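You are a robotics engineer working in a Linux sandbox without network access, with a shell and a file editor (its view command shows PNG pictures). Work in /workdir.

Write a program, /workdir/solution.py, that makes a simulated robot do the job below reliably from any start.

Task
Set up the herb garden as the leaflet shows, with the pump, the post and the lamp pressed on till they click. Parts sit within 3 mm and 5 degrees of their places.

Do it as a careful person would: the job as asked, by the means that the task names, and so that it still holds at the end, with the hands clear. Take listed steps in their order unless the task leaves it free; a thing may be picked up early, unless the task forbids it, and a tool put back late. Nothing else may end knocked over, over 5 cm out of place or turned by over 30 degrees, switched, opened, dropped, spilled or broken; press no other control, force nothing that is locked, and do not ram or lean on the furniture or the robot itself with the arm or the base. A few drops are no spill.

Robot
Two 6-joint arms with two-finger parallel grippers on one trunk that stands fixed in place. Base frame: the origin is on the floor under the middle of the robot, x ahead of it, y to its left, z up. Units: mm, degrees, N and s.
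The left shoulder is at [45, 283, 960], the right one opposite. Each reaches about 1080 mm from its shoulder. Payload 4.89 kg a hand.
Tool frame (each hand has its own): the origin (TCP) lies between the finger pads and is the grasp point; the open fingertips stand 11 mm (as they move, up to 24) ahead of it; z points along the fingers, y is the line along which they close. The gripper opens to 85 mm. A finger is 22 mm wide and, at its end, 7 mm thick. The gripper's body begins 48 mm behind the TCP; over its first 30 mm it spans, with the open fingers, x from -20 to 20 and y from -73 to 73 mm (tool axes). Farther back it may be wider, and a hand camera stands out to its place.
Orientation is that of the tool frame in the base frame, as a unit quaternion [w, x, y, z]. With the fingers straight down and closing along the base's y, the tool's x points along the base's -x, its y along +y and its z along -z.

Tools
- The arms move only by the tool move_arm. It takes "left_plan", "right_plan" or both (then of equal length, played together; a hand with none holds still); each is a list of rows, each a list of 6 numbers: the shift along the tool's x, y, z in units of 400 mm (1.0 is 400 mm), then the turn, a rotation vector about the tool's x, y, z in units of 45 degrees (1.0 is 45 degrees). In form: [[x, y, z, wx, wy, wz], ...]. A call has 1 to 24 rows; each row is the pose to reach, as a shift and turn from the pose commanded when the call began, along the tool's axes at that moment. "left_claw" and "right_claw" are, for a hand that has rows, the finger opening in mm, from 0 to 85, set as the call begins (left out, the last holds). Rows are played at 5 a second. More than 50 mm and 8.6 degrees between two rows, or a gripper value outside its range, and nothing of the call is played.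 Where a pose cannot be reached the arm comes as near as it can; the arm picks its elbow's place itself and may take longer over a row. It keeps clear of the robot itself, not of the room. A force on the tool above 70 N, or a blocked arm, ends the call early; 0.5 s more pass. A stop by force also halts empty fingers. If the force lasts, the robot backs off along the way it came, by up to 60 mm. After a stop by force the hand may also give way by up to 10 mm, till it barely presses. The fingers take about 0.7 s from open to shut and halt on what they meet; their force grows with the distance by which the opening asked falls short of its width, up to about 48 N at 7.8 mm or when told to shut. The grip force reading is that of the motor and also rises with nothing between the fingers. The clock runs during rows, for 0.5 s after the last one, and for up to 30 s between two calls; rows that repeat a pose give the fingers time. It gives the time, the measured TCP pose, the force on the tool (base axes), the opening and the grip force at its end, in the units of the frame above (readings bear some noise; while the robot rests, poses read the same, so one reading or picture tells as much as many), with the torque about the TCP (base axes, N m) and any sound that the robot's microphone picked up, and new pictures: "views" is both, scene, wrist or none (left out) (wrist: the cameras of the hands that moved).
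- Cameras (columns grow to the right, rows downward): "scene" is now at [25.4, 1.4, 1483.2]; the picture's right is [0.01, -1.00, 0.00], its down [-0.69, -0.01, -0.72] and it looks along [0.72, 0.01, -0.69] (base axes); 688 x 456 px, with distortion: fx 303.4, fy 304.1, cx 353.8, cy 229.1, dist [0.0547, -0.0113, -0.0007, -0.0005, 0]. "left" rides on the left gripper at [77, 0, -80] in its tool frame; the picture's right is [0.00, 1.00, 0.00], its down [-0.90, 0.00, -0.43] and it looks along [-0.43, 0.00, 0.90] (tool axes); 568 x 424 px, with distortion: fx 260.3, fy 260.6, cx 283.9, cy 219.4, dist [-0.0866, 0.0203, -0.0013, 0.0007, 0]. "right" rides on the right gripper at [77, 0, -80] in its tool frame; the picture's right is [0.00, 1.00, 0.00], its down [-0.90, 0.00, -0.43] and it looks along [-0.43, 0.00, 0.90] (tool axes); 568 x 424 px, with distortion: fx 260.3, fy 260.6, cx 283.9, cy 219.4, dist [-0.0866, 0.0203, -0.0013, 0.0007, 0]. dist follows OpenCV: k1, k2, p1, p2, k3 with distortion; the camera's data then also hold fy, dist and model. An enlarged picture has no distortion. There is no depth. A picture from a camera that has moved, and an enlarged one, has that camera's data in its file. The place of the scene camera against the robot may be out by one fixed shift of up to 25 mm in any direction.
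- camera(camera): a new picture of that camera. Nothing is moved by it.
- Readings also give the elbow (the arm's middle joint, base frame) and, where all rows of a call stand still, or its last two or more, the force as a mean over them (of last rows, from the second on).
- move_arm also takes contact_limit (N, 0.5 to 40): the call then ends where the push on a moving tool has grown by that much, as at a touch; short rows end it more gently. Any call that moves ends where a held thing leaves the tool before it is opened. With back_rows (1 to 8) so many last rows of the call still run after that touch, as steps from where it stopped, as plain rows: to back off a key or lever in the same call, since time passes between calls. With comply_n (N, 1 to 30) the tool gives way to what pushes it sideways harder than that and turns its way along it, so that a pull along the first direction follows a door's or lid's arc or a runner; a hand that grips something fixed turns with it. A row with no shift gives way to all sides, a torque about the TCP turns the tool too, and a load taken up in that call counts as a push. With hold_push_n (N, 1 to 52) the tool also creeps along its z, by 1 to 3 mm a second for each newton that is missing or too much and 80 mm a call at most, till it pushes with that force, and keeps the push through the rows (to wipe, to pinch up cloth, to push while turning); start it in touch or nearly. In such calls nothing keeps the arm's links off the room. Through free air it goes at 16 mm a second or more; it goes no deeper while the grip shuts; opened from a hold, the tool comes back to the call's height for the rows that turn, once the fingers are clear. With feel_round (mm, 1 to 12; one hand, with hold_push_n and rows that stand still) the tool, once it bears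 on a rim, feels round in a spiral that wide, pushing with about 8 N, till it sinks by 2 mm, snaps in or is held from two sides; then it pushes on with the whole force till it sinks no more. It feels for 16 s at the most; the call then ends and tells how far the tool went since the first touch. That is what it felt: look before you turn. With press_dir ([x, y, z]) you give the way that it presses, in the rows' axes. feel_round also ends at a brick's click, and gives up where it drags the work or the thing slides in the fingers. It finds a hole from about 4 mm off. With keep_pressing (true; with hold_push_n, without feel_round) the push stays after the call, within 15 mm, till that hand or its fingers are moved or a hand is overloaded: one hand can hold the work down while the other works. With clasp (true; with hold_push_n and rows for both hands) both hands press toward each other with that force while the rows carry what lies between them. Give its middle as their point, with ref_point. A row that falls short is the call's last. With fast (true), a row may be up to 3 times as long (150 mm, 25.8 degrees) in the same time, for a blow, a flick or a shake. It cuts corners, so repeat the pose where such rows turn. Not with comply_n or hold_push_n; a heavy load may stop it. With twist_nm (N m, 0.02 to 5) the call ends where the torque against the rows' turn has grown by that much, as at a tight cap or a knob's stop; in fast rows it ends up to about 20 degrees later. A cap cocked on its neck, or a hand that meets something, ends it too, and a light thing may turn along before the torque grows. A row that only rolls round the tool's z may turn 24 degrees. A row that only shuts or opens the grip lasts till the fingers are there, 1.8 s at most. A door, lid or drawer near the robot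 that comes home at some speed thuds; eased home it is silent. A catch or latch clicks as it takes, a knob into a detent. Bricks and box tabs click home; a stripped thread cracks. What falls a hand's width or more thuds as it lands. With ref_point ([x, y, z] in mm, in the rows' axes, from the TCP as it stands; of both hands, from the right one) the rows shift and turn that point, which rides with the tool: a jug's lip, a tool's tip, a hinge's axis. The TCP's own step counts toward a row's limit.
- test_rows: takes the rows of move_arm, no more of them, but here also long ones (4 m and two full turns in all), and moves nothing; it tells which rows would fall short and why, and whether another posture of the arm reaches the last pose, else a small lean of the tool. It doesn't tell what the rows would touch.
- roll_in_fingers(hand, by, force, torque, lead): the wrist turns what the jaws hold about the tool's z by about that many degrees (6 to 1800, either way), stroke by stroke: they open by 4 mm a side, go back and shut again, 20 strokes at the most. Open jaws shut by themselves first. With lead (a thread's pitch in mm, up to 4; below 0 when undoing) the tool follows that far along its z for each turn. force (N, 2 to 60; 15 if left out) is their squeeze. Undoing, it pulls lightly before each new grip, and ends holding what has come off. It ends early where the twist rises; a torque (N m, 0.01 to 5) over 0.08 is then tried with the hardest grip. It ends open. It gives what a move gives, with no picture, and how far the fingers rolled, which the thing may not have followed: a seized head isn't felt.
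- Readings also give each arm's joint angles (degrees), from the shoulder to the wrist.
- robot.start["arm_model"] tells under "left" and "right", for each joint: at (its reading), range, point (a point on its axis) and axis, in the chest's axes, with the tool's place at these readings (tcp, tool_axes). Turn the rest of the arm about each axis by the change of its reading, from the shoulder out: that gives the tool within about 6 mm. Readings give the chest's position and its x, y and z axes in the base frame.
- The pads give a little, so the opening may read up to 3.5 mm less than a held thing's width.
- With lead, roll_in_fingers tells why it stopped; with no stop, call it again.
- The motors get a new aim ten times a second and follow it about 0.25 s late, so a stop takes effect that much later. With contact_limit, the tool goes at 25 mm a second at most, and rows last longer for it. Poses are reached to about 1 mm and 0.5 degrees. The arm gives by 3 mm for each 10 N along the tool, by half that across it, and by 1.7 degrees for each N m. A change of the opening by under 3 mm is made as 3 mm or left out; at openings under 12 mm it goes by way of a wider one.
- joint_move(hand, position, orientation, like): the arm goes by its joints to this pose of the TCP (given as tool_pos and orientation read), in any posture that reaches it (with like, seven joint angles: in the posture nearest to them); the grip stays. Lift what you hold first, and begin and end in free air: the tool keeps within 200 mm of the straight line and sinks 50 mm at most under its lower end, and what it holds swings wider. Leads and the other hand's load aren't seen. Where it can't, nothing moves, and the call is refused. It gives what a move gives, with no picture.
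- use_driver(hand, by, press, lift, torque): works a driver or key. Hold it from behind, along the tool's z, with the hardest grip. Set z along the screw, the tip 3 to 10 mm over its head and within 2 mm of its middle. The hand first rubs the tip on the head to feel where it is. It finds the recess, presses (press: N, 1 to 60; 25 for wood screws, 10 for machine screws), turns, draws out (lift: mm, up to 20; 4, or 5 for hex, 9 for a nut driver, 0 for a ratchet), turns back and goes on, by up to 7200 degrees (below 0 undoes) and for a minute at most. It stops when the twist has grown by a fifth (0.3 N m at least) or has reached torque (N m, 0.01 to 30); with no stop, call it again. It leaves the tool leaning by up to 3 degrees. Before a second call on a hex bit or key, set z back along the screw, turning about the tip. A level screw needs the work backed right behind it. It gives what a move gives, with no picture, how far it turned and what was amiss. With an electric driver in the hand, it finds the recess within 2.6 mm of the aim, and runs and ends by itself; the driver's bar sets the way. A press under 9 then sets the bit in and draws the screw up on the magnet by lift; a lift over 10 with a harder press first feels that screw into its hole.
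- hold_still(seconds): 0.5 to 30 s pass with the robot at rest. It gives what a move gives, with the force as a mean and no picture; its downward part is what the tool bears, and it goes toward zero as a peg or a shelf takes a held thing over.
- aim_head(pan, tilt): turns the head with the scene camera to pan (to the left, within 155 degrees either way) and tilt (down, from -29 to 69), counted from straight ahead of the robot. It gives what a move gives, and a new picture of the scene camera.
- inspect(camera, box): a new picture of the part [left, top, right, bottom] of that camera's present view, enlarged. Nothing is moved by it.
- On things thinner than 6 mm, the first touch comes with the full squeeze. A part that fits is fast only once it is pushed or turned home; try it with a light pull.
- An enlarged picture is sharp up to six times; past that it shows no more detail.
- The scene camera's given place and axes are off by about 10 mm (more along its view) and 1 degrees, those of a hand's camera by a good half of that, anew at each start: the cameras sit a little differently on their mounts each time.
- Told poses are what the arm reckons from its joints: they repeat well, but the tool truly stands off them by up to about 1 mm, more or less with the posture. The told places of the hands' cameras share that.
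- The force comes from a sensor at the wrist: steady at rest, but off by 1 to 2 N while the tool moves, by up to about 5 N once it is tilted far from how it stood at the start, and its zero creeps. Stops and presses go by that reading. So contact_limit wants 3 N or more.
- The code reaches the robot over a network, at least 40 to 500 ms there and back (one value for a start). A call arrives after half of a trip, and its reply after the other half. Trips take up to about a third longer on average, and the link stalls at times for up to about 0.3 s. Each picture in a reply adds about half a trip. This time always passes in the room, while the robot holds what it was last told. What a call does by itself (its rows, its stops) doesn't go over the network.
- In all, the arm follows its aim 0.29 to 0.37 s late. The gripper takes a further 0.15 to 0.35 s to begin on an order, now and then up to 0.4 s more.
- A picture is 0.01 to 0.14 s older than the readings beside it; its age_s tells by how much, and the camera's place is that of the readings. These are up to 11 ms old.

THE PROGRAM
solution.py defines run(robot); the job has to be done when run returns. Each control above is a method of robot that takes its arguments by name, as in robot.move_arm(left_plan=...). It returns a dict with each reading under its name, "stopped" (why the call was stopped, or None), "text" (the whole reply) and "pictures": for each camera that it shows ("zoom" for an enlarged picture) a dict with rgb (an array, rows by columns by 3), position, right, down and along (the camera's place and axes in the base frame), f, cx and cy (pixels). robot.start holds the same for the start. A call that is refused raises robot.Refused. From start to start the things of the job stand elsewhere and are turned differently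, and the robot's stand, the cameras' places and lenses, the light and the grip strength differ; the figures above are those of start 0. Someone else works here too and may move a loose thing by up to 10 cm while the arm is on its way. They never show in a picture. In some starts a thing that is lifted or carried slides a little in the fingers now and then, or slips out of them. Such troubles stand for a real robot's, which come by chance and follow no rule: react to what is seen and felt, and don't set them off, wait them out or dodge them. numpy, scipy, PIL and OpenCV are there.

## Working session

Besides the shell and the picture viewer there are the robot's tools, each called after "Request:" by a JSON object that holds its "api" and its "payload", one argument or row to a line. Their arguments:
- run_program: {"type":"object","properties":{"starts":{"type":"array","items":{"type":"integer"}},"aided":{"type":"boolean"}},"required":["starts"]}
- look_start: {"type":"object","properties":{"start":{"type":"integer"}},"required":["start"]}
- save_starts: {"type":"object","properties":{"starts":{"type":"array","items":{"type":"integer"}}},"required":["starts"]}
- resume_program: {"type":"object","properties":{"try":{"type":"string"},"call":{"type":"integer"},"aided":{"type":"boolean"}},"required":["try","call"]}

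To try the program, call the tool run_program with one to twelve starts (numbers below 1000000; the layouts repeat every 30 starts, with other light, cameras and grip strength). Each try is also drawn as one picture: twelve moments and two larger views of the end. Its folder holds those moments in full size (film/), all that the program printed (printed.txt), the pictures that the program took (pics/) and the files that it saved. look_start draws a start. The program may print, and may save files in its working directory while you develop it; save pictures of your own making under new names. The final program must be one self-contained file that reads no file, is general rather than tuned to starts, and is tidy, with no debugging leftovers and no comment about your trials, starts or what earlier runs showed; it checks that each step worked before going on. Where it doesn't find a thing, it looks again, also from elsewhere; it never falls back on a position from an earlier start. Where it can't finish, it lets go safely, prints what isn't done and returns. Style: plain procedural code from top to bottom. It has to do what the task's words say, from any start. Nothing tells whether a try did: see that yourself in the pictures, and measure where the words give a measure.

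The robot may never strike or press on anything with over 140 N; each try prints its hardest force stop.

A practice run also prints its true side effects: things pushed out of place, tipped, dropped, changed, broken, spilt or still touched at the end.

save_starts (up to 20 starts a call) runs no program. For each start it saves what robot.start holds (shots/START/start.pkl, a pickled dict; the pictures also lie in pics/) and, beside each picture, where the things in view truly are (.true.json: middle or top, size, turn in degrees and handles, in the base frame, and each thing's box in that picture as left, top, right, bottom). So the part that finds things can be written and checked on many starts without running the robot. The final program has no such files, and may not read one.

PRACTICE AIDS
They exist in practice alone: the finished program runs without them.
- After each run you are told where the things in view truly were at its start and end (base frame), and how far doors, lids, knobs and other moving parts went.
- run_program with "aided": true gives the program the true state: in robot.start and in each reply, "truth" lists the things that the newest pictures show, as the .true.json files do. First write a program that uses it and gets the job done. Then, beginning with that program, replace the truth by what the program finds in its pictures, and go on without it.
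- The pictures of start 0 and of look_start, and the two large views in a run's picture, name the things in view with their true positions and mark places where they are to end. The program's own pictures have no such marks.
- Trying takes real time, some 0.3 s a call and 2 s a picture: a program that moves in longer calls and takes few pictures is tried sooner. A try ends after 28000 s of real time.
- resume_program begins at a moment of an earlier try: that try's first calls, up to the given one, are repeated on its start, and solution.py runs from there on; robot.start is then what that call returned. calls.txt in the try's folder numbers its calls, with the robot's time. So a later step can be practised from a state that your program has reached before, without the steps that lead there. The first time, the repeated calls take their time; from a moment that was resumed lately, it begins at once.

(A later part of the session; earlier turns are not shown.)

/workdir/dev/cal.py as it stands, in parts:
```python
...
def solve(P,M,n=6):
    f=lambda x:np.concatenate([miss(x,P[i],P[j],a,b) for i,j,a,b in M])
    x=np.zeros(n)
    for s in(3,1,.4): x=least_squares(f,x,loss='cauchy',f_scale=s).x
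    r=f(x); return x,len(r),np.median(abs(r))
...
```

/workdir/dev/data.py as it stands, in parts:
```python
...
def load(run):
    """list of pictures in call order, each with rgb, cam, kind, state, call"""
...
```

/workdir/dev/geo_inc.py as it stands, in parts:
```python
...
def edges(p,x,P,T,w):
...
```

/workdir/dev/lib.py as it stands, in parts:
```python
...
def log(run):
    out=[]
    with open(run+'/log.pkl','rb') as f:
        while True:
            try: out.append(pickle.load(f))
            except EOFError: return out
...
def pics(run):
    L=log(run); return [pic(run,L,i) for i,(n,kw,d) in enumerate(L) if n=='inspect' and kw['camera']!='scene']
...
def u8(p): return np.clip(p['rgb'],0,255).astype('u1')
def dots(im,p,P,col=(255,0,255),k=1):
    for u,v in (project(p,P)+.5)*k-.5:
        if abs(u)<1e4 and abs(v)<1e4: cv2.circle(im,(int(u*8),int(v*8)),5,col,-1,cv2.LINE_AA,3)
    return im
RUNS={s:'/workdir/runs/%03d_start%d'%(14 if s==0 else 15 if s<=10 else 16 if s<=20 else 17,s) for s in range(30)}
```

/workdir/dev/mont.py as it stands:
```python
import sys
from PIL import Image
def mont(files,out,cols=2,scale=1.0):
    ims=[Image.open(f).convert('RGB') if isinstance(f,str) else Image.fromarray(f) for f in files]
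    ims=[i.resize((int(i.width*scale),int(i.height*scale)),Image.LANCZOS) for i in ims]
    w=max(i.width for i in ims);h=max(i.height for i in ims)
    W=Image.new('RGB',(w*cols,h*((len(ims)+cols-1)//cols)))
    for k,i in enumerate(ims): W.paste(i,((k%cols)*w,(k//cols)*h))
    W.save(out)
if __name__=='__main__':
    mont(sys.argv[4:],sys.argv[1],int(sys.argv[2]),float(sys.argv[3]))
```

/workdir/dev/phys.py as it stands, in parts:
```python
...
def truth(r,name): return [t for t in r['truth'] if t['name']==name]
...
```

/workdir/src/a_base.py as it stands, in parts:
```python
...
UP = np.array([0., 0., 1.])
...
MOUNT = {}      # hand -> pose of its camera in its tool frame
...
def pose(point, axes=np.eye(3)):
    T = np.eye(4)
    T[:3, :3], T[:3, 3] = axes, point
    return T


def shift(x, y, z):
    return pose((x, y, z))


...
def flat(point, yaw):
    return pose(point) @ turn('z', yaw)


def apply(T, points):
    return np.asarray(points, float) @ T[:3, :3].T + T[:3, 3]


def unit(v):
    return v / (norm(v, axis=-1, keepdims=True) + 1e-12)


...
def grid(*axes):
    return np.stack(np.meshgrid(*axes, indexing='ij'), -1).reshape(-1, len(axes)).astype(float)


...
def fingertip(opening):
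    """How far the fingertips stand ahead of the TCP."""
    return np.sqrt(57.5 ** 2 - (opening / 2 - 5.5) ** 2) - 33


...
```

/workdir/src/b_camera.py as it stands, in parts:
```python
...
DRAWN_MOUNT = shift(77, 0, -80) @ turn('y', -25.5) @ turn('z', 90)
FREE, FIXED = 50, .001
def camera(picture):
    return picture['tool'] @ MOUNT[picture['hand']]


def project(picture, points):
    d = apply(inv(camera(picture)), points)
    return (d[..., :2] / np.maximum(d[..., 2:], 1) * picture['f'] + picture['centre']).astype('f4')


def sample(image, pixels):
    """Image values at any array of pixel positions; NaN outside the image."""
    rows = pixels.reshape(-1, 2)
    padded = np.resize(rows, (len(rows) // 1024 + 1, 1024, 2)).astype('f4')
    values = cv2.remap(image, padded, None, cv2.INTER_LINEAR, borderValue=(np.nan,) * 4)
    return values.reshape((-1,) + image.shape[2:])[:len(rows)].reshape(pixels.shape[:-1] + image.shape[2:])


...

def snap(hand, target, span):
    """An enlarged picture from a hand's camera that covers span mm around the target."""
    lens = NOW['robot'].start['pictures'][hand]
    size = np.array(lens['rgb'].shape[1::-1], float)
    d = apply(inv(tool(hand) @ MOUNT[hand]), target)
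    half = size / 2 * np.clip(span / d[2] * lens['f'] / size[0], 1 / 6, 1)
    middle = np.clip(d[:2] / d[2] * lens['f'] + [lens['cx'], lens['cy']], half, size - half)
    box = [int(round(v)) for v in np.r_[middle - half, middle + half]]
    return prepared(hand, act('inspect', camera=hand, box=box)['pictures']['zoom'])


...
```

View /workdir/v/a.png

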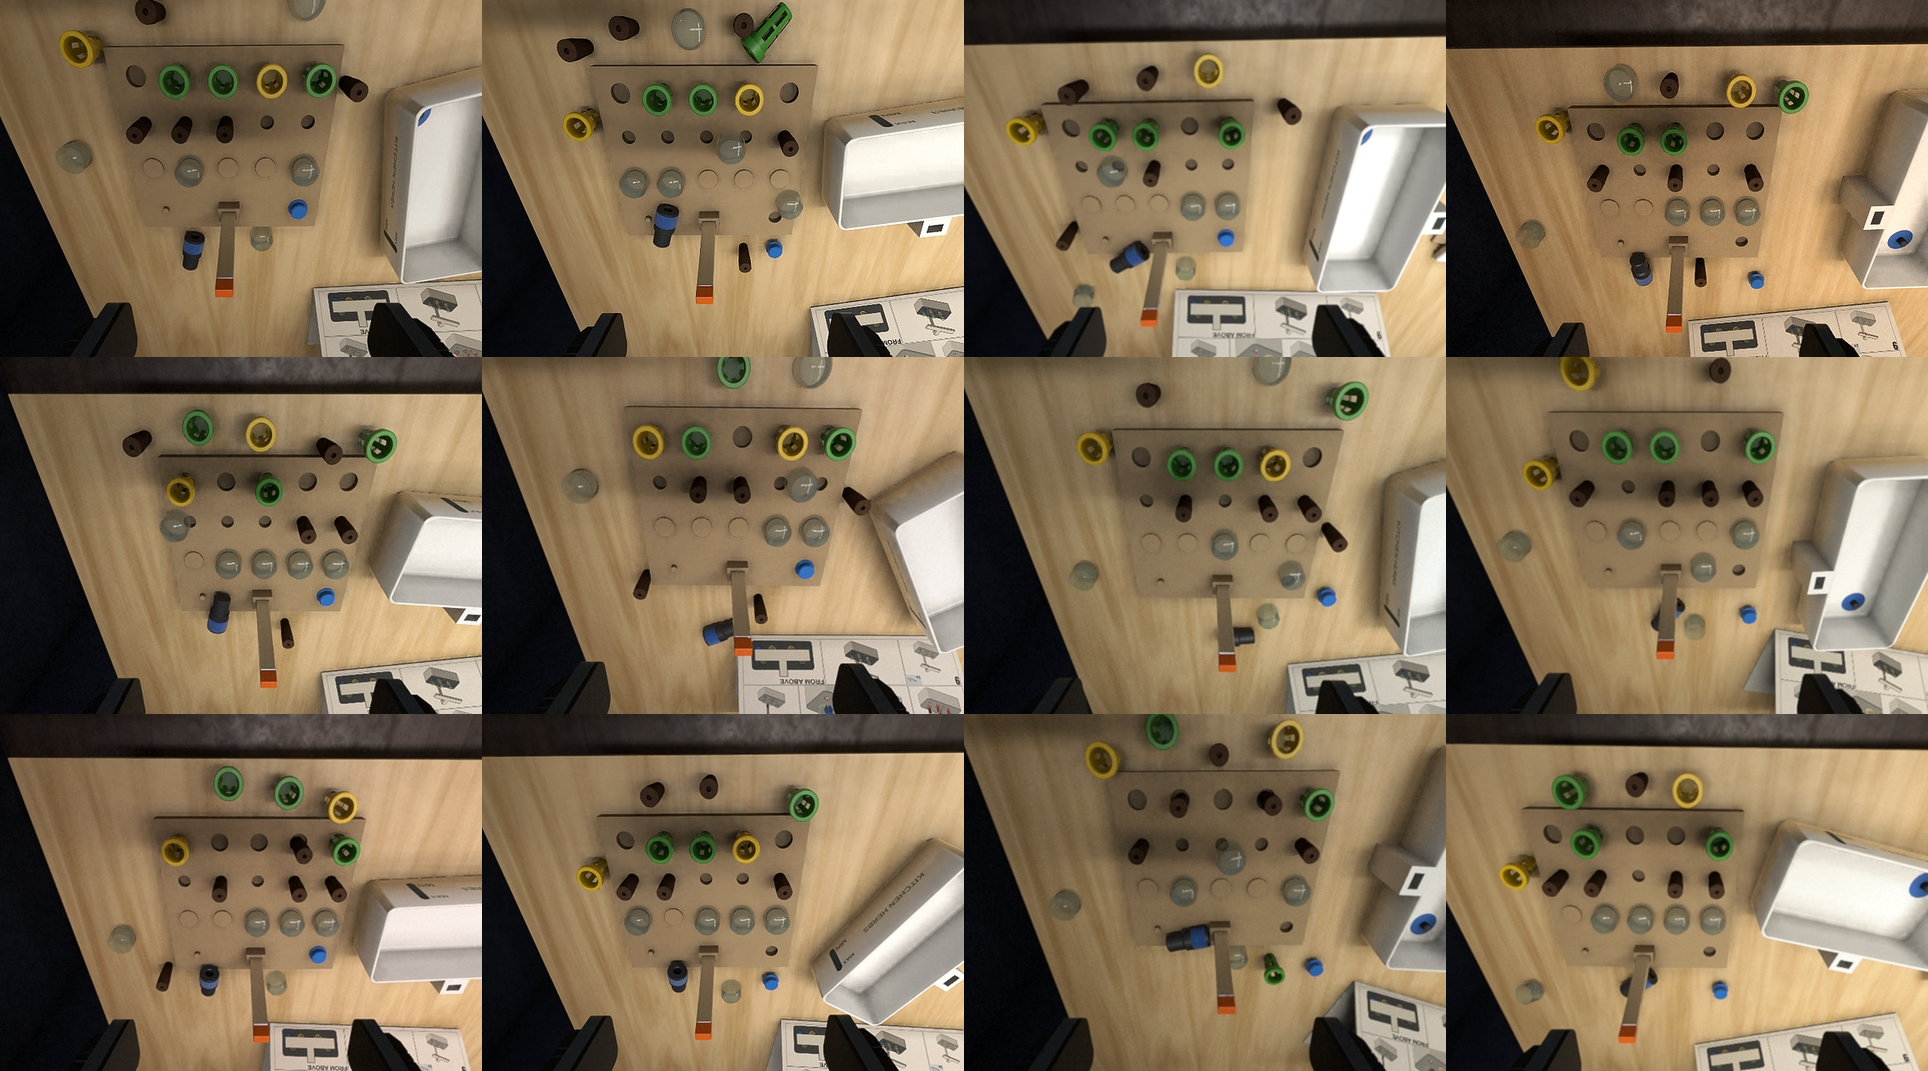

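```bash
cd /workdir; cat > src/c_fit.py <<'E'

# ---------------------------------------------------------------- outlines: rows of (point, tangent) in a thing's frame

def line(start, end, step=5):
    start, end = np.array(start, float), np.array(end, float)
    count = max(2, int(norm(end - start) / step))
    return np.c_[start + (np.arange(count)[:, None] + .5) / count * (end - start), np.tile(unit(end - start), (count, 1))]


def ring(centre, radius, count=20):
    angle = (np.arange(count) + .5) * 2 * np.pi / count
    outward = np.c_[np.cos(angle), np.sin(angle), 0 * angle]
    return np.c_[centre + radius * outward, np.cross(UP, outward)]


def frame(centre, a, b, radius=0, step=5):
    """A level rectangle with half sides a and b and rounded corners."""
    rows = [line((radius - a, s * b, 0), (a - radius, s * b, 0), step) for s in (1, -1)]
    rows += [line((s * a, radius - b, 0), (s * a, b - radius, 0), step) for s in (1, -1)]
    if radius:
        corners = ring(0, radius, 16)
        corners[:, :2] += np.sign(corners[:, :2]) * [a - radius, b - radius]
        rows.append(corners)
    return np.vstack(rows) + np.r_[centre, 0, 0, 0]


FINGER = np.vstack([line(a, b, 1.5) for a, b in [
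    ((-11, 42.8, -25), (-11, 42.8, -1)), ((7, 42.35, 10), (-3, 42.35, 10)), ((11, 44, 7.5), (11, 48, 7.5)),
    ((11, 49.2, 5), (11, 49.2, -1)), ((7, 56.15, -13), (7, 56.15, -24)), ((-11, 43.3, -26.5), (-11, 44.7, -26.5))]])
FINGERS = np.vstack([FINGER, FINGER * [1, -1, 1, 1, -1, 1]])


def nudge(step):
    return pose(step[:3], Rotation.from_rotvec(step[3:6], degrees=True).as_matrix())


def nearest_edges(picture, T, rows, reach):
    """For each outline row: its normal in the picture, the pixels along it to a clear edge, and that edge's weight."""
    pixels = project(picture, apply(T, rows[:, :3]))
    along = unit(project(picture, apply(T, rows[:, :3] + rows[:, 3:] / 2)) - pixels)
    normals = along[:, ::-1] * [1, -1]
    steps = np.arange(-np.ceil(reach) - 1, np.ceil(reach) + 1.1, .5)
    spots = pixels[:, None] + steps[:, None] * normals[:, None]
    profile = sum(sample(picture['soft'], spots + k * along[:, None]) for k in (-1.5, 0, 1.5)) / 3
    slope = norm(profile[:, 2:] - profile[:, :-2], axis=2)
    seen = np.isfinite(slope[:, slope.shape[1] // 2])
    slope = np.nan_to_num(slope, nan=99)
    before, middle, after = slope[:, :-2], slope[:, 1:-1], slope[:, 2:]
    merit = np.sqrt(middle) * (middle > before) * (middle >= after) * (middle < 99) * np.exp(-.5 * (steps[2:-2] / reach) ** 2)
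    best = np.arange(len(rows)), merit.argmax(1)
    offsets = steps[2:-2][best[1]] + .25 * (before - after)[best] / np.minimum((before - 2 * middle + after)[best], -1e-6)
    return normals, offsets, seen * (merit[best] > 0) * np.clip((middle[best] - .08) / .3, 0, 1), seen


def edge_equations(picture, T, rows, reach):
    """Weighted linear equations for small moves of the thing and of the camera on its mount."""
    normals, offsets, weights, _ = nearest_edges(picture, T, rows, reach)
    relative = inv(camera(picture)) @ T
    d = apply(relative, rows[:, :3])
    pull = picture['f'] / d[:, 2:] * np.c_[normals, -(normals * d[:, :2]).sum(1) / d[:, 2]]
    own = pull @ relative[:3, :3]
    return np.c_[own, np.radians(np.cross(rows[:, :3], own)), -pull, -np.radians(np.cross(d, pull))], offsets, weights


def refine(pictures, T, outline, slack, reaches=(6, 4, 3, 2, 1.5), fingers=None):
    """Fit a pose to the edges in the pictures; slack is how far it may move along and about its own axes.

    With a picture of the open fingers, the mount of that camera is fitted as well.
    """
    prior = 1 / np.square(np.r_[slack, [FREE if fingers else FIXED] * 6])
    moved = np.zeros(12)
    for reach in reaches:
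        parts = [edge_equations(p, T, outline(apply(inv(T), camera(p)[:3, 3])), reach) for p in pictures]
        if fingers:
            matrix, offsets, weights = edge_equations(fingers, fingers['tool'], FINGERS, 2 * reach)
            parts.append((matrix * np.repeat([0, .5], 6), offsets / 2, weights))
        matrix, offsets, weights = (np.concatenate(column) for column in zip(*parts))
        step = np.zeros(12)
        for scale in reach * np.array([1, .6, .4, .3, .3]):
            weighted = matrix.T * weights / (1 + ((offsets - matrix @ step) / scale) ** 2) / 4
            step = np.linalg.solve(weighted @ matrix + np.diag(prior), weighted @ offsets - prior * moved)
        moved += step
        T = T @ nudge(step[:6])
        if fingers:
            MOUNT[fingers['hand']] = MOUNT[fingers['hand']] @ nudge(step[6:])
    return T


def support(pictures, T, outline):
    """The share of an outline that lies on clear edges."""
    hits, total = 0, 1e-9
    for p in pictures:
        _, offsets, weights, seen = nearest_edges(p, T, outline(apply(inv(T), camera(p)[:3, 3])), 1.5)
        hits, total = hits + (weights * np.exp(-.5 * offsets ** 2)).sum(), total + seen.sum()
    return hits / max(total, 25)


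def match_fingers(picture):
    """Find where the camera sits on its mount from the look of the open fingers."""
    hand = picture['hand']
    MOUNT[hand] = DRAWN_MOUNT
    view = apply(inv(DRAWN_MOUNT), FINGERS[:, :3])
    inner = apply(inv(DRAWN_MOUNT), np.where(FINGERS[:, 1:2] > 0, 1, -1) * [0, 47, 0] + [2, 0, -10])
    inward = np.cross(view, FINGERS[:, 3:] @ DRAWN_MOUNT[:3, :3])
    inward = unit(inward * (inward * (inner - view)).sum(1, keepdims=True))
    moves = grid(np.arange(-18, 18.1), np.arange(-18, 18.1), np.arange(-18, 18.1, 3))
    light = np.minimum(picture['soft'].mean(2), 9)
    outside, inside = (sample(light, project(picture, apply(camera(picture), view + k * inward - moves[:, None])))
                       for k in (-1.2, 1.2))
    MOUNT[hand] = DRAWN_MOUNT @ pose(moves[np.argmax(np.nan_to_num(outside - inside).mean(1))])
    refine([], np.eye(4), None, [FIXED] * 6, (3, 2, 1.5, 1, 1), picture)
    return support([picture], picture['tool'], lambda eye: FINGERS)
E
rm -f v/a.png; python3 - <<'E'
exec(open('/workdir/dev/lib.py').read())
TR=pickle.load(open('dev/truth.pkl','rb'))
def mv(h):
    D=inv(DRAWN_MOUNT)@MOUNT[h]; return np.r_[D[:3,3],Rotation.from_matrix(D[:3,:3]).as_rotvec(degrees=True)]
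TANK=np.vstack([frame((0,0,0),135,65,15),frame((0,0,0),132,62,12),frame((0,80,0),10.2,6.2,0,3)])
ims=[]
for s in range(0,30,2):
    P=pics(RUNS[s]); t=[t for t in TR[s] if t['name']=='garden tank'][0]
    T0=flat([*t['centre'][:2],825],t['yaw'])@shift(0,-14,0)
    for h,i in(('right',0),('left',9)):
        t0=time.time(); sc=match_fingers(P[i]); m0=mv(h)
        V=P[6:9] if i==0 else P[14:17]
        Ta=refine(V,T0,lambda e:TANK,[FREE]*6); sa=support(V,Ta,lambda e:TANK)
        T=refine(V,Ta,lambda e:TANK,[FREE]*6,(3,2,1.5,1.5),fingers=P[i]); D=inv(T0)@T
        print(s,h[0],'%.2f'%sc,m0,mv(h)-m0,(inv(T0)@Ta)[:3,3],D[:3,3],Rotation.from_matrix(D[:3,:3]).as_rotvec(degrees=True),'%.2f %.2f'%(sa,support(V,T,lambda e:TANK)))
        if s in(2,4,8): ims.append(dots(u8(P[i]),P[i],apply(P[i]['tool'],FINGERS[:,:3])))
mont(ims,'v/a.png',3,1)
E
```

```text
0 r 0.98 [ 8.19  2.88 -0.09 -0.5   0.5   0.03] [-0.09  0.86 -0.91  0.32  0.13  0.13] [-2.26 -0.14  0.38] [-2.05  0.72 -0.9 ] [ 0.11 -0.07 -0.44] 0.60 0.88
0 l 0.96 [  3.88 -12.51   0.43  -1.01   0.04  -0.35] [-0.34  0.62 -0.32  0.4   0.17 -0.05] [ 0.06  0.13 -0.04] [ 0.32 -0.16 -1.43] [ 0.34  0.23 -0.23] 0.65 0.85
2 r 0.99 [-3.38 -1.16  1.57  0.56  0.33  0.32] [-0.21  0.77 -1.03  0.23  0.05 -0.1 ] [-0.28 -0.43 -1.47] [-0.46 -0.41 -0.84] [-0.07 -0.03  0.15] 0.72 0.89
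2 l 0.91 [ 1.69 -0.52  5.02 -0.18  0.11 -0.02] [ 0.57  0.34 -0.57  0.17 -0.24  0.12] [ 0.97 -0.23  0.26] [ 0.62 -0.47 -0.14] [ 0.01 -0.12 -0.05] 0.72 0.88
4 r 0.97 [ 2.1   3.53  0.23 -0.04  0.12  0.08] [-0.17  0.17 -0.42  0.04  0.14  0.07] [ 1.24  0.97 -2.45] [ 0.29  0.73 -2.6 ] [ 0.1  -0.07 -0.27] 0.79 0.88
4 l 0.99 [ 3.41 -2.75 -1.34  0.18 -0.24 -0.46] [ 0.57  0.64 -0.7   0.28 -0.14  0.24] [-1.71 -0.31  0.42] [-0.66  0.26 -0.61] [-0.17  0.04 -0.48] 0.70 0.92
6 r 0.97 [ -1.07  -1.63 -13.02   0.26   0.08   0.02] [ 0.53  0.32 -0.68  0.12 -0.15  0.21] [-1.25  0.54 -1.5 ] [-1.36  0.31 -1.62] [-0.31  0.09  0.34] 0.84 0.92
6 l 0.96 [ 0.05 -3.04  6.06 -0.15 -0.33  0.31] [ 0.16  0.3  -0.45  0.13 -0.    0.13] [ 0.34 -0.05 -0.83] [ 0.02  0.16 -1.22] [-0.12  0.05  0.2 ] 0.81 0.92
8 r 0.94 [-0.78 -0.2  -9.52 -0.52 -0.01  0.57] [-0.19  0.83 -1.01  0.34  0.12  0.05] [ 0.66 -0.28 -0.01] [-0.65  0.98 -0.7 ] [-0.86 -0.11  0.12] 0.58 0.76
8 l 0.98 [ 2.48 -5.16 -5.97 -0.5   0.07  0.19] [ 1.48  1.29 -1.58  0.36 -0.4   0.54] [ 1.46 -0.51 -1.2 ] [-0.05  0.24 -0.4 ] [ 0.46 -0.17 -0.54] 0.76 0.93
10 r 0.94 [-2.7  -3.84 -2.96 -0.21  0.   -0.54] [ 1.25  0.56 -0.94  0.23 -0.35  0.43] [1.23 0.19 2.59] [ 0.74  0.81 -0.63] [ 0.03 -0.11 -0.38] 0.65 0.88
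10 l 0.98 [-6.18  0.55  0.97 -0.84 -0.18  0.04] [ 0.17  0.49 -1.01  0.03 -0.07  0.02] [ 0.15 -0.16 -1.26] [ 0.04  0.04 -0.65] [ 0.15  0.07 -0.18] 0.86 0.91
12 r 0.91 [-0.85 -0.31 -3.85  0.3  -0.13 -0.09] [-0.04  0.74 -1.24  0.14  0.03  0.  ] [-0.2   1.85 -1.65] [-0.59  1.63 -1.07] [-0.07  0.03 -0.23] 0.79 0.88
12 l 0.98 [ 2.78  2.25 10.04 -0.32 -0.17 -0.28] [ 0.01  0.4  -0.93 -0.01 -0.   -0.  ] [ 0.23 -0.14 -1.42] [ 0.03  0.06 -0.92] [ 0.11  0.1  -0.38] 0.87 0.92
14 r 0.96 [-1.21 -5.73 -6.67 -0.46 -0.63 -0.12] [ 0.75  0.71 -0.82  0.3  -0.24  0.23] [-1.22 -2.52 -1.17] [-0.15 -1.91 -1.92] [-0.15  0.11 -0.34] 0.73 0.92
14 l 0.98 [ 5.37  3.77 -0.54 -0.75 -0.23 -0.11] [-0.15  0.64 -1.39  0.02  0.09  0.01] [-0.41 -0.42 -1.23] [ 0.01 -0.78 -0.52] [-0.08 -0.   -0.21] 0.84 0.91
16 r 0.99 [ 0.68  3.92 -5.17 -0.37 -0.21 -0.3 ] [-0.28  0.08 -0.12  0.05  0.1  -0.06] [ 0.8  -0.73 -1.48] [ 0.71 -0.74 -1.79] [-0.22  0.14  0.54] 0.88 0.91
16 l 0.98 [-1.97  5.53  3.96 -0.03  0.65 -0.25] [ 0.83  0.62 -1.23  0.06 -0.25  0.32] [-0.2  -0.89 -0.55] [-0.29 -0.89  0.14] [0.27 0.02 0.16] 0.88 0.94
18 r 1.00 [-1.2   1.42  0.07 -0.45  0.64 -0.53] [ 0.76  0.42 -0.77  0.15 -0.22  0.29] [ 0.33 -0.54 -0.7 ] [ 0.58 -0.76 -0.85] [-0.06  0.03 -0.34] 0.81 0.92
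18 l 0.95 [-0.64  1.61  3.01 -0.15  0.57  0.18] [-0.03  0.37 -0.57  0.15  0.   -0.  ] [ 0.51  0.03 -0.97] [ 0.11  0.06 -1.25] [0.47 0.09 0.01] 0.77 0.88
20 r 0.97 [ 0.73 -2.64 -0.71 -0.45 -0.03 -0.19] [ 0.77  0.7  -1.03  0.16 -0.06  0.52] [ 0.76  1.1  -0.02] [-0.15  0.56 -0.38] [ 1.14 -0.16 -0.42] 0.62 0.69
20 l 0.99 [-2.13 -0.5   3.54 -0.17 -0.38  0.31] [ 0.06  0.7  -0.93  0.29 -0.03  0.02] [-1.01 -0.12  0.25] [ 0.11  0.45 -0.73] [-0.4  -0.01 -0.24] 0.69 0.90
22 r 0.96 [-5.83 -6.31  4.03 -0.47 -0.2  -0.44] [-1.65  0.59 -0.42  0.2   0.42 -0.71] [ 0.23  0.31 -1.17] [ 0.06  0.58 -1.49] [0.29 0.13 0.68] 0.80 0.91
22 l 0.99 [-0.38  0.42  3.61  0.22 -0.13 -0.1 ] [ 0.19  0.72 -1.04  0.21 -0.05  0.08] [-0.67 -0.43 -1.06] [-0.27 -0.15 -0.79] [-0.05  0.06 -0.3 ] 0.77 0.92
24 r 0.98 [ 2.48  2.73 -8.83 -0.15 -0.48  0.4 ] [-0.15  0.52 -0.76  0.14  0.1   0.07] [ 0.81 -0.84 -0.95] [ 1.11 -0.82 -0.61] [-0.08  0.09 -0.07] 0.79 0.92
24 l 0.96 [-3.4   4.29  5.7  -0.07  0.66 -0.27] [-0.3   0.63 -1.12  0.06  0.08 -0.15] [-0.4   0.5  -0.55] [-0.59  0.48  0.05] [-0.03  0.    0.33] 0.89 0.95
26 r 0.91 [ 1.37  3.09 -3.96  0.43  0.19  0.21] [-0.39  0.51 -1.36 -0.01  0.13 -0.14] [ 2.06 -0.05 -2.03] [ 2.3   0.15 -1.15] [-0.05 -0.12  0.56] 0.82 0.89
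26 l 0.95 [ -3.44   3.21 -12.93   0.32  -0.06   0.73] [ 0.13  0.07 -0.43 -0.08 -0.07 -0.02] [ 0.06 -0.75 -1.34] [ 0.43 -0.47 -0.95] [-0.06 -0.09  0.18] 0.89 0.93
28 r 0.89 [-4.51 -0.15  6.29 -0.22  0.07 -0.52] [-0.04  0.36 -0.45  0.15  0.   -0.03] [ 2.69  1.56 -1.57] [ 2.57  1.38 -1.46] [-0.15 -0.1  -0.35] 0.78 0.87
28 l 0.99 [-3.45  0.31 -3.25 -0.72 -0.37  0.09] [ 1.22  0.51 -1.38  0.06 -0.3   0.51] [ 1.19 -0.05 -0.84] [ 0.8  -0.39 -0.03] [-0.29 -0.12 -1.1 ] 0.83 0.89
```

```bash
cd /workdir; rm -f v/a.png; python3 - <<'E'
exec(open('/workdir/dev/lib.py').read())
ims=[]
for s in (0,5,9,10,12,14,15,17,18,19,21,22):
    P=pics(RUNS[s]); ims.append(u8(P[11]))
mont(ims,'v/a.png',4,.8)
E
```

```text
(no output)
```

View /workdir/v/a.png

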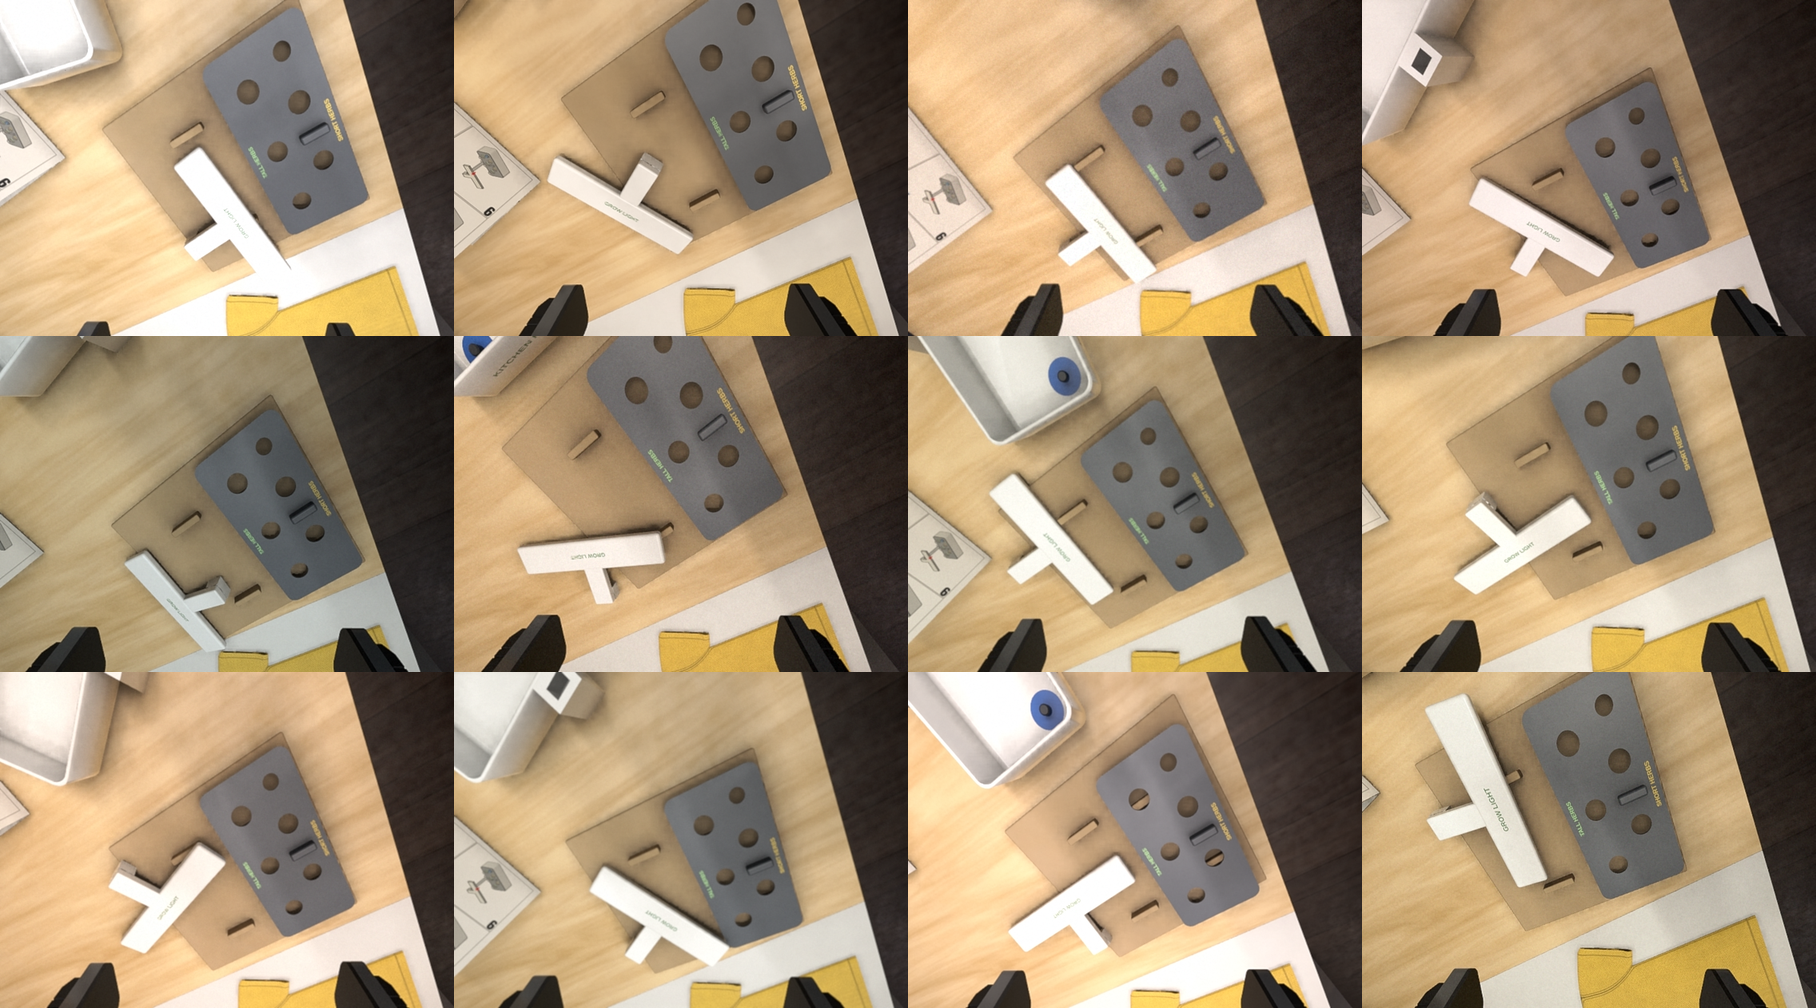

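```bash
cd /workdir; cat >> dev/lib.py <<'E'
TR=pickle.load(open('/workdir/dev/truth.pkl','rb'))
def tr(s,name): return [t for t in TR[s] if name in t['name']]
def vec(D): return np.r_[D[:3,3],Rotation.from_matrix(D[:3,:3]).as_rotvec(degrees=True)]
def mv(h): return vec(inv(DRAWN_MOUNT)@MOUNT[h])
def plane(p,T,w,h,res=2,g=20):
    u,v=np.meshgrid(np.arange(-w*res,w*res+1)/res,-np.arange(-h*res,h*res+1)/res)
    im=np.nan_to_num(sample(p['rgb'],project(p,apply(T,np.stack([u,v,0*u],-1))))).astype('u1'); o=im.copy()
    if not g: return im
    for a in range(-(w//g)*g,w+1,g):
        cv2.line(o,(int((a+w)*res),0),(int((a+w)*res),9999),(255,0,255) if a==0 else (0,255,255),1); cv2.putText(im,str(a),(int((a+w)*res)+1,10),0,.33,(255,0,0))
    for a in range(-(h//g)*g,h+1,g):
        cv2.line(o,(0,int((h-a)*res)),(9999,int((h-a)*res)),(255,0,255) if a==0 else (0,255,255),1); cv2.putText(im,str(a),(0,int((h-a)*res)-1),0,.33,(255,0,0))
    return (.7*im+.3*o).astype('u1')
def tri(obs):
    M=0;b=0
    for p,uv in obs:
        C=camera(p); d=unit(C[:3,:3]@np.r_[(np.array(uv)-p['centre'])/p['f'],1]); N=np.eye(3)-np.outer(d,d); M=M+N; b=b+N@C[:3,3]
    return np.linalg.solve(M,b)
def onz(p,uv,z):
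    C=camera(p); d=C[:3,:3]@np.r_[(np.array(uv)-p['centre'])/p['f'],1]; return C[:3,3]+d*(z-C[2,3])/d[2]
def calib(s,P):
    TK=np.vstack([frame((0,0,0),135,65,15),frame((0,0,0),132,62,12),frame((0,80,0),10.2,6.2,0,3)])
    t=tr(s,'tank')[0]; T0=flat([*t['centre'][:2],824],t['yaw'])@shift(0,-14,0)
    for i,V in((0,P[6:9]),(9,P[14:17])):
        match_fingers(P[i]); T=refine(V,T0,lambda e:TK,[FREE]*6); refine(V,T,lambda e:TK,[FREE]*6,(3,2,1.5,1.5),fingers=P[i])
E
rm -f v/a.png; python3 - <<'E'
exec(open('/workdir/dev/lib.py').read())
s=2; P=pics(RUNS[s]); calib(s,P)
a=plane(P[1],flat((860-90,-280,748),-90),170,150,2.4); b=plane(P[11],flat((800,363,742),-90),170,150,2.4)
c=cv2.resize(u8(P[5]),None,fx=1.44,fy=1.44); d=cv2.resize(u8(P[13]),None,fx=1.44,fy=1.44)
mont([a,b,c,d],'v/a.png',2,1)
E
```

```text
(no output)
```

View /workdir/v/a.png

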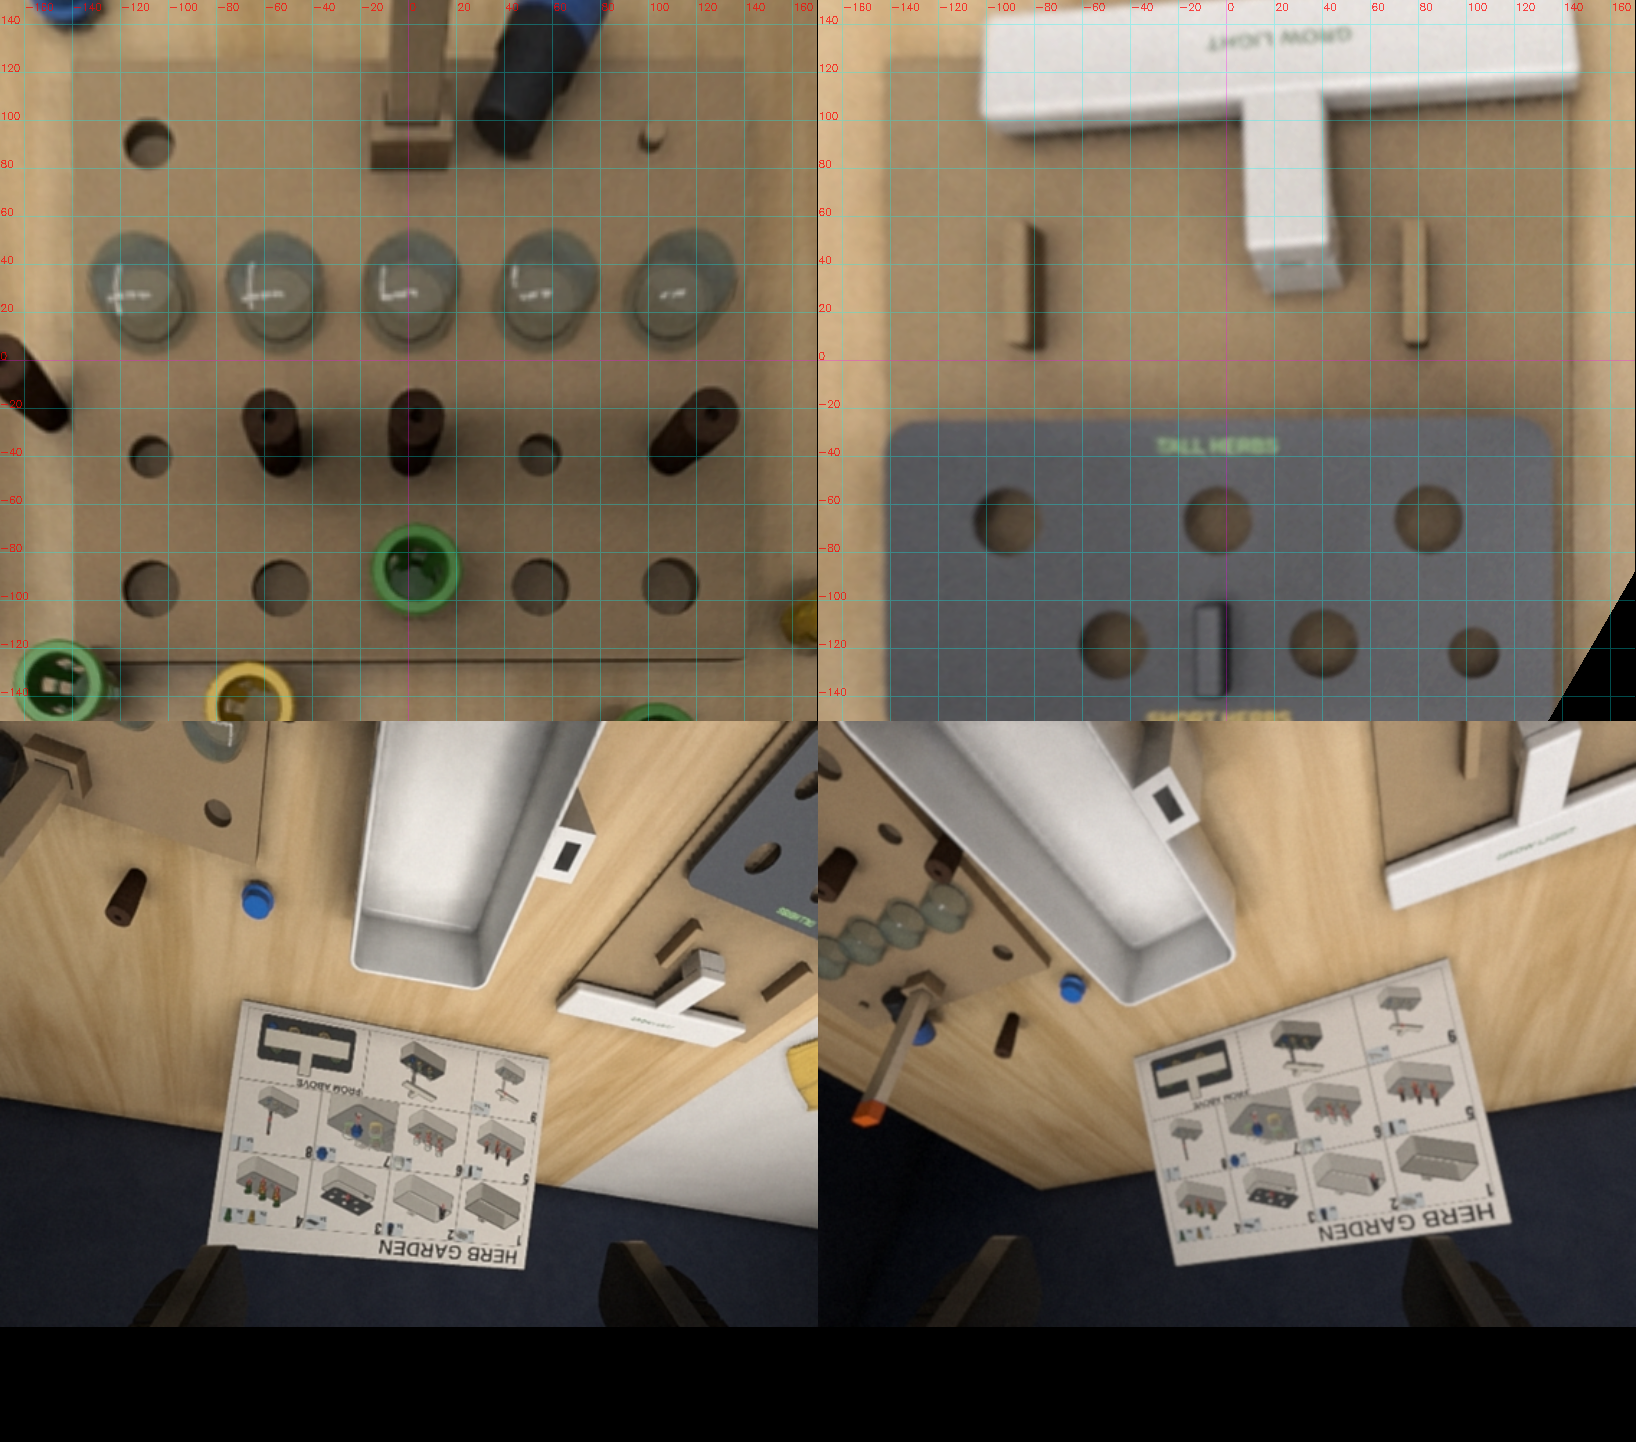

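```bash
cd /workdir; python3 - <<'E'
exec(open('/workdir/dev/lib.py').read())
s=2; P=pics(RUNS[s]); calib(s,P)
A=[(243,1000),(549,1058),(525,1269),(207,1247)]; B=[(1135,1058),(1448,960),(1511,1222),(1177,1265)]
C=[tri([(P[5],((a[0])/1.44,(a[1]-721)/1.44)),(P[13],((b[0]-818)/1.44,(b[1]-721)/1.44))]) for a,b in zip(A,B)]
print(np.array(C)); print([norm(C[i]-C[i-1]) for i in range(4)])
E
rm -f v/a.png; python3 - <<'E'
exec(open('/workdir/dev/lib.py').read())
ims=[u8(pics(RUNS[s])[5]) for s in range(0,30,2)]
mont(ims,'v/a.png',5,.6)
E
```

```text
[[1083.66 -141.38  732.81]
 [1049.6   277.72  735.28]
 [1190.34  287.62  999.16]
 [1228.77 -129.92  997.89]]
[np.float64(302.4194381246651), np.float64(420.48857337341974), np.float64(299.23063637945285), np.float64(419.3037603436684)]
```

View /workdir/v/a.png

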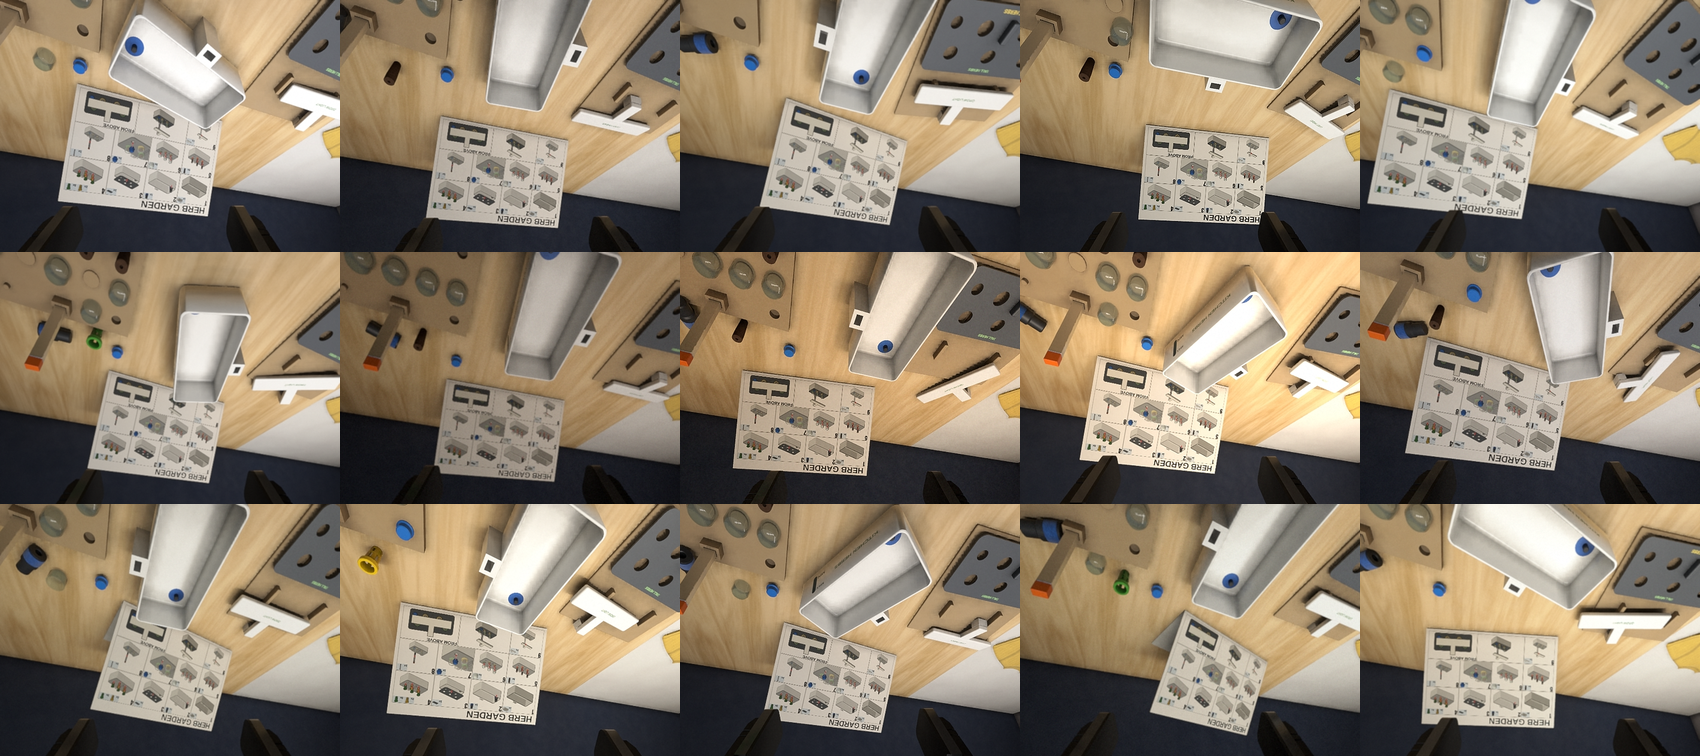

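```bash
cd /workdir; python3 - <<'E'
s=open('src/b_camera.py').read()
s=s.replace('''def snap(hand, target, span):
''','''def masked(picture, width):
    """The picture with the robot's own fingers blanked out."""
    cover = np.zeros(picture['rgb'].shape[:2], 'u1')
    tip, y = fingertip(width), width / 2
    corners = [(11.5, y - .5, tip), (11.5, y + 7.5, tip), (11.5, y - .5, tip - 38), (9, y + 15, tip - 17), (20, y + 26, tip - 42),
               (20, y + 26, tip - 60), (20, y - 5, tip - 60)]
    for side in (1, -1):
        points = np.vstack([np.multiply(corners, (k, side, 1)) for k in (1, -1)])
        cv2.fillConvexPoly(cover, cv2.convexHull(project(picture, apply(picture['tool'], points)).astype('i4')), 1)
    blank = np.where(cv2.dilate(cover, np.ones((5, 5))) > 0, np.nan, 1).astype('f4')[..., None]
    return dict(picture, rgb=picture['rgb'] * blank, soft=picture['soft'] * blank)


def snap(hand, target, span):
''')
open('src/b_camera.py','w').write(s)
E
cat >> dev/lib.py <<'E'
def u8(p): return np.clip(np.nan_to_num(p['rgb'],nan=128),0,255).astype('u1')
def survey(s):
    P=pics(RUNS[s]); calib(s,P)
    return [p if i in(0,9) else masked(p,85) for i,p in enumerate(P)]
E
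rm -f v/a.png; python3 - <<'E'
exec(open('/workdir/dev/lib.py').read())
import matplotlib; matplotlib.use('Agg'); import matplotlib.pyplot as plt
H={'basket':(58,0),'plug':(64,0),'dome':(35,0),'stopper':(28,0),'pump':(68,0),'post':(200,0)}
D={}
for s in range(30):
    P=survey(s)
    if s==2: mont([u8(masked(P[0],85)),u8(P[1]),u8(P[6])],'v/b.png',3,1)
    for idx in ((1,2,3,4),(10,11,12)):
        px=np.concatenate([P[i]['rgb'][::4,::4].reshape(-1,3) for i in idx]); px=px[np.isfinite(px).all(1)]
        l=np.log(px+6); m=(l[:,0]-l[:,2]>.2)&(px[:,0]>90)
        top=m&(l.mean(1)>np.percentile(l[m].mean(1),50)); ref=np.median(l[top],0)
        print(s,np.exp(ref).round(),end=' ')
        def add(n,pts,idx=idx):
            for i in idx:
                v=sample(P[i]['rgb'],project(P[i],pts)); v=v[np.isfinite(v).all(1)]; D.setdefault(n,[]).append(np.log(v+6)-ref)
        r=np.random.RandomState(s)
        D.setdefault('table',[]).append((l[m]-ref)[r.randint(m.sum(),size=100)])
        for t in TR[s]:
            c=np.array(t['centre']); n=t['name']
            if idx[0]==1:
                if 'basket' in n and not t['tilt']: add(n,c+ring((0,0,28),14.5,6)[:,:3]); add(n,c+r.uniform(-1,1,(3,3))*[6,6,20])
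                if 'plug' in n: add(n,c+r.uniform(-1,1,(3,3))*[4,4,20])
                if 'dome' in n: add(n+str(c[2]>760),c+r.uniform(-1,1,(4,3))*[10,10,8])
                if 'stopper' in n: add(n,c+r.uniform(-1,1,(8,3))*[6,6,8])
                if 'pump' in n: add(n,c+r.uniform(-1,1,(16,3))*[14,14,6])
                if 'post' in n: add(n,c+[0,0,92]+r.uniform(-1,1,(8,3))*[3,3,4]); add('rack',c+[-150,0,-87]+r.uniform(-1,1,(16,3))*[10,120,0])
            else:
                if 'hood' in n: add(n,apply(flat(c,t['yaw']),[0,-30,5]+r.uniform(-1,1,(16,3))*[100,10,0]))
                if 'deck' in n: add(n,apply(flat(c,t['yaw']),[0,50,0]+r.uniform(-1,1,(16,3))*[120,5,0]))
                if 'tank' in n: add(n,apply(flat(c,t['yaw']),[0,-14,45]+r.uniform(-1,1,(16,3))*[120,55,0]),(14,15,16))
    print()
f,ax=plt.subplots(1,2,figsize=(18,9))
for k,(n,v) in enumerate(D.items()):
    v=np.concatenate(v); c=plt.cm.tab20(k*3%20)
    ax[0].plot(v[:,2]-v[:,0],v[:,1]-(v[:,0]+v[:,2])/2,'.',ms=2,color=c,label=n); ax[1].plot(v[:,2]-v[:,0],v.mean(1),'.',ms=2,color=c)
ax[0].legend(markerscale=8); ax[0].grid(); ax[1].grid(); plt.tight_layout(); plt.savefig('v/a.png',dpi=95)
E
```

```text
Traceback (most recent call last):
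  File "<stdin>", line 2, in <module>
ModuleNotFoundError: No module named 'matplotlib'
```

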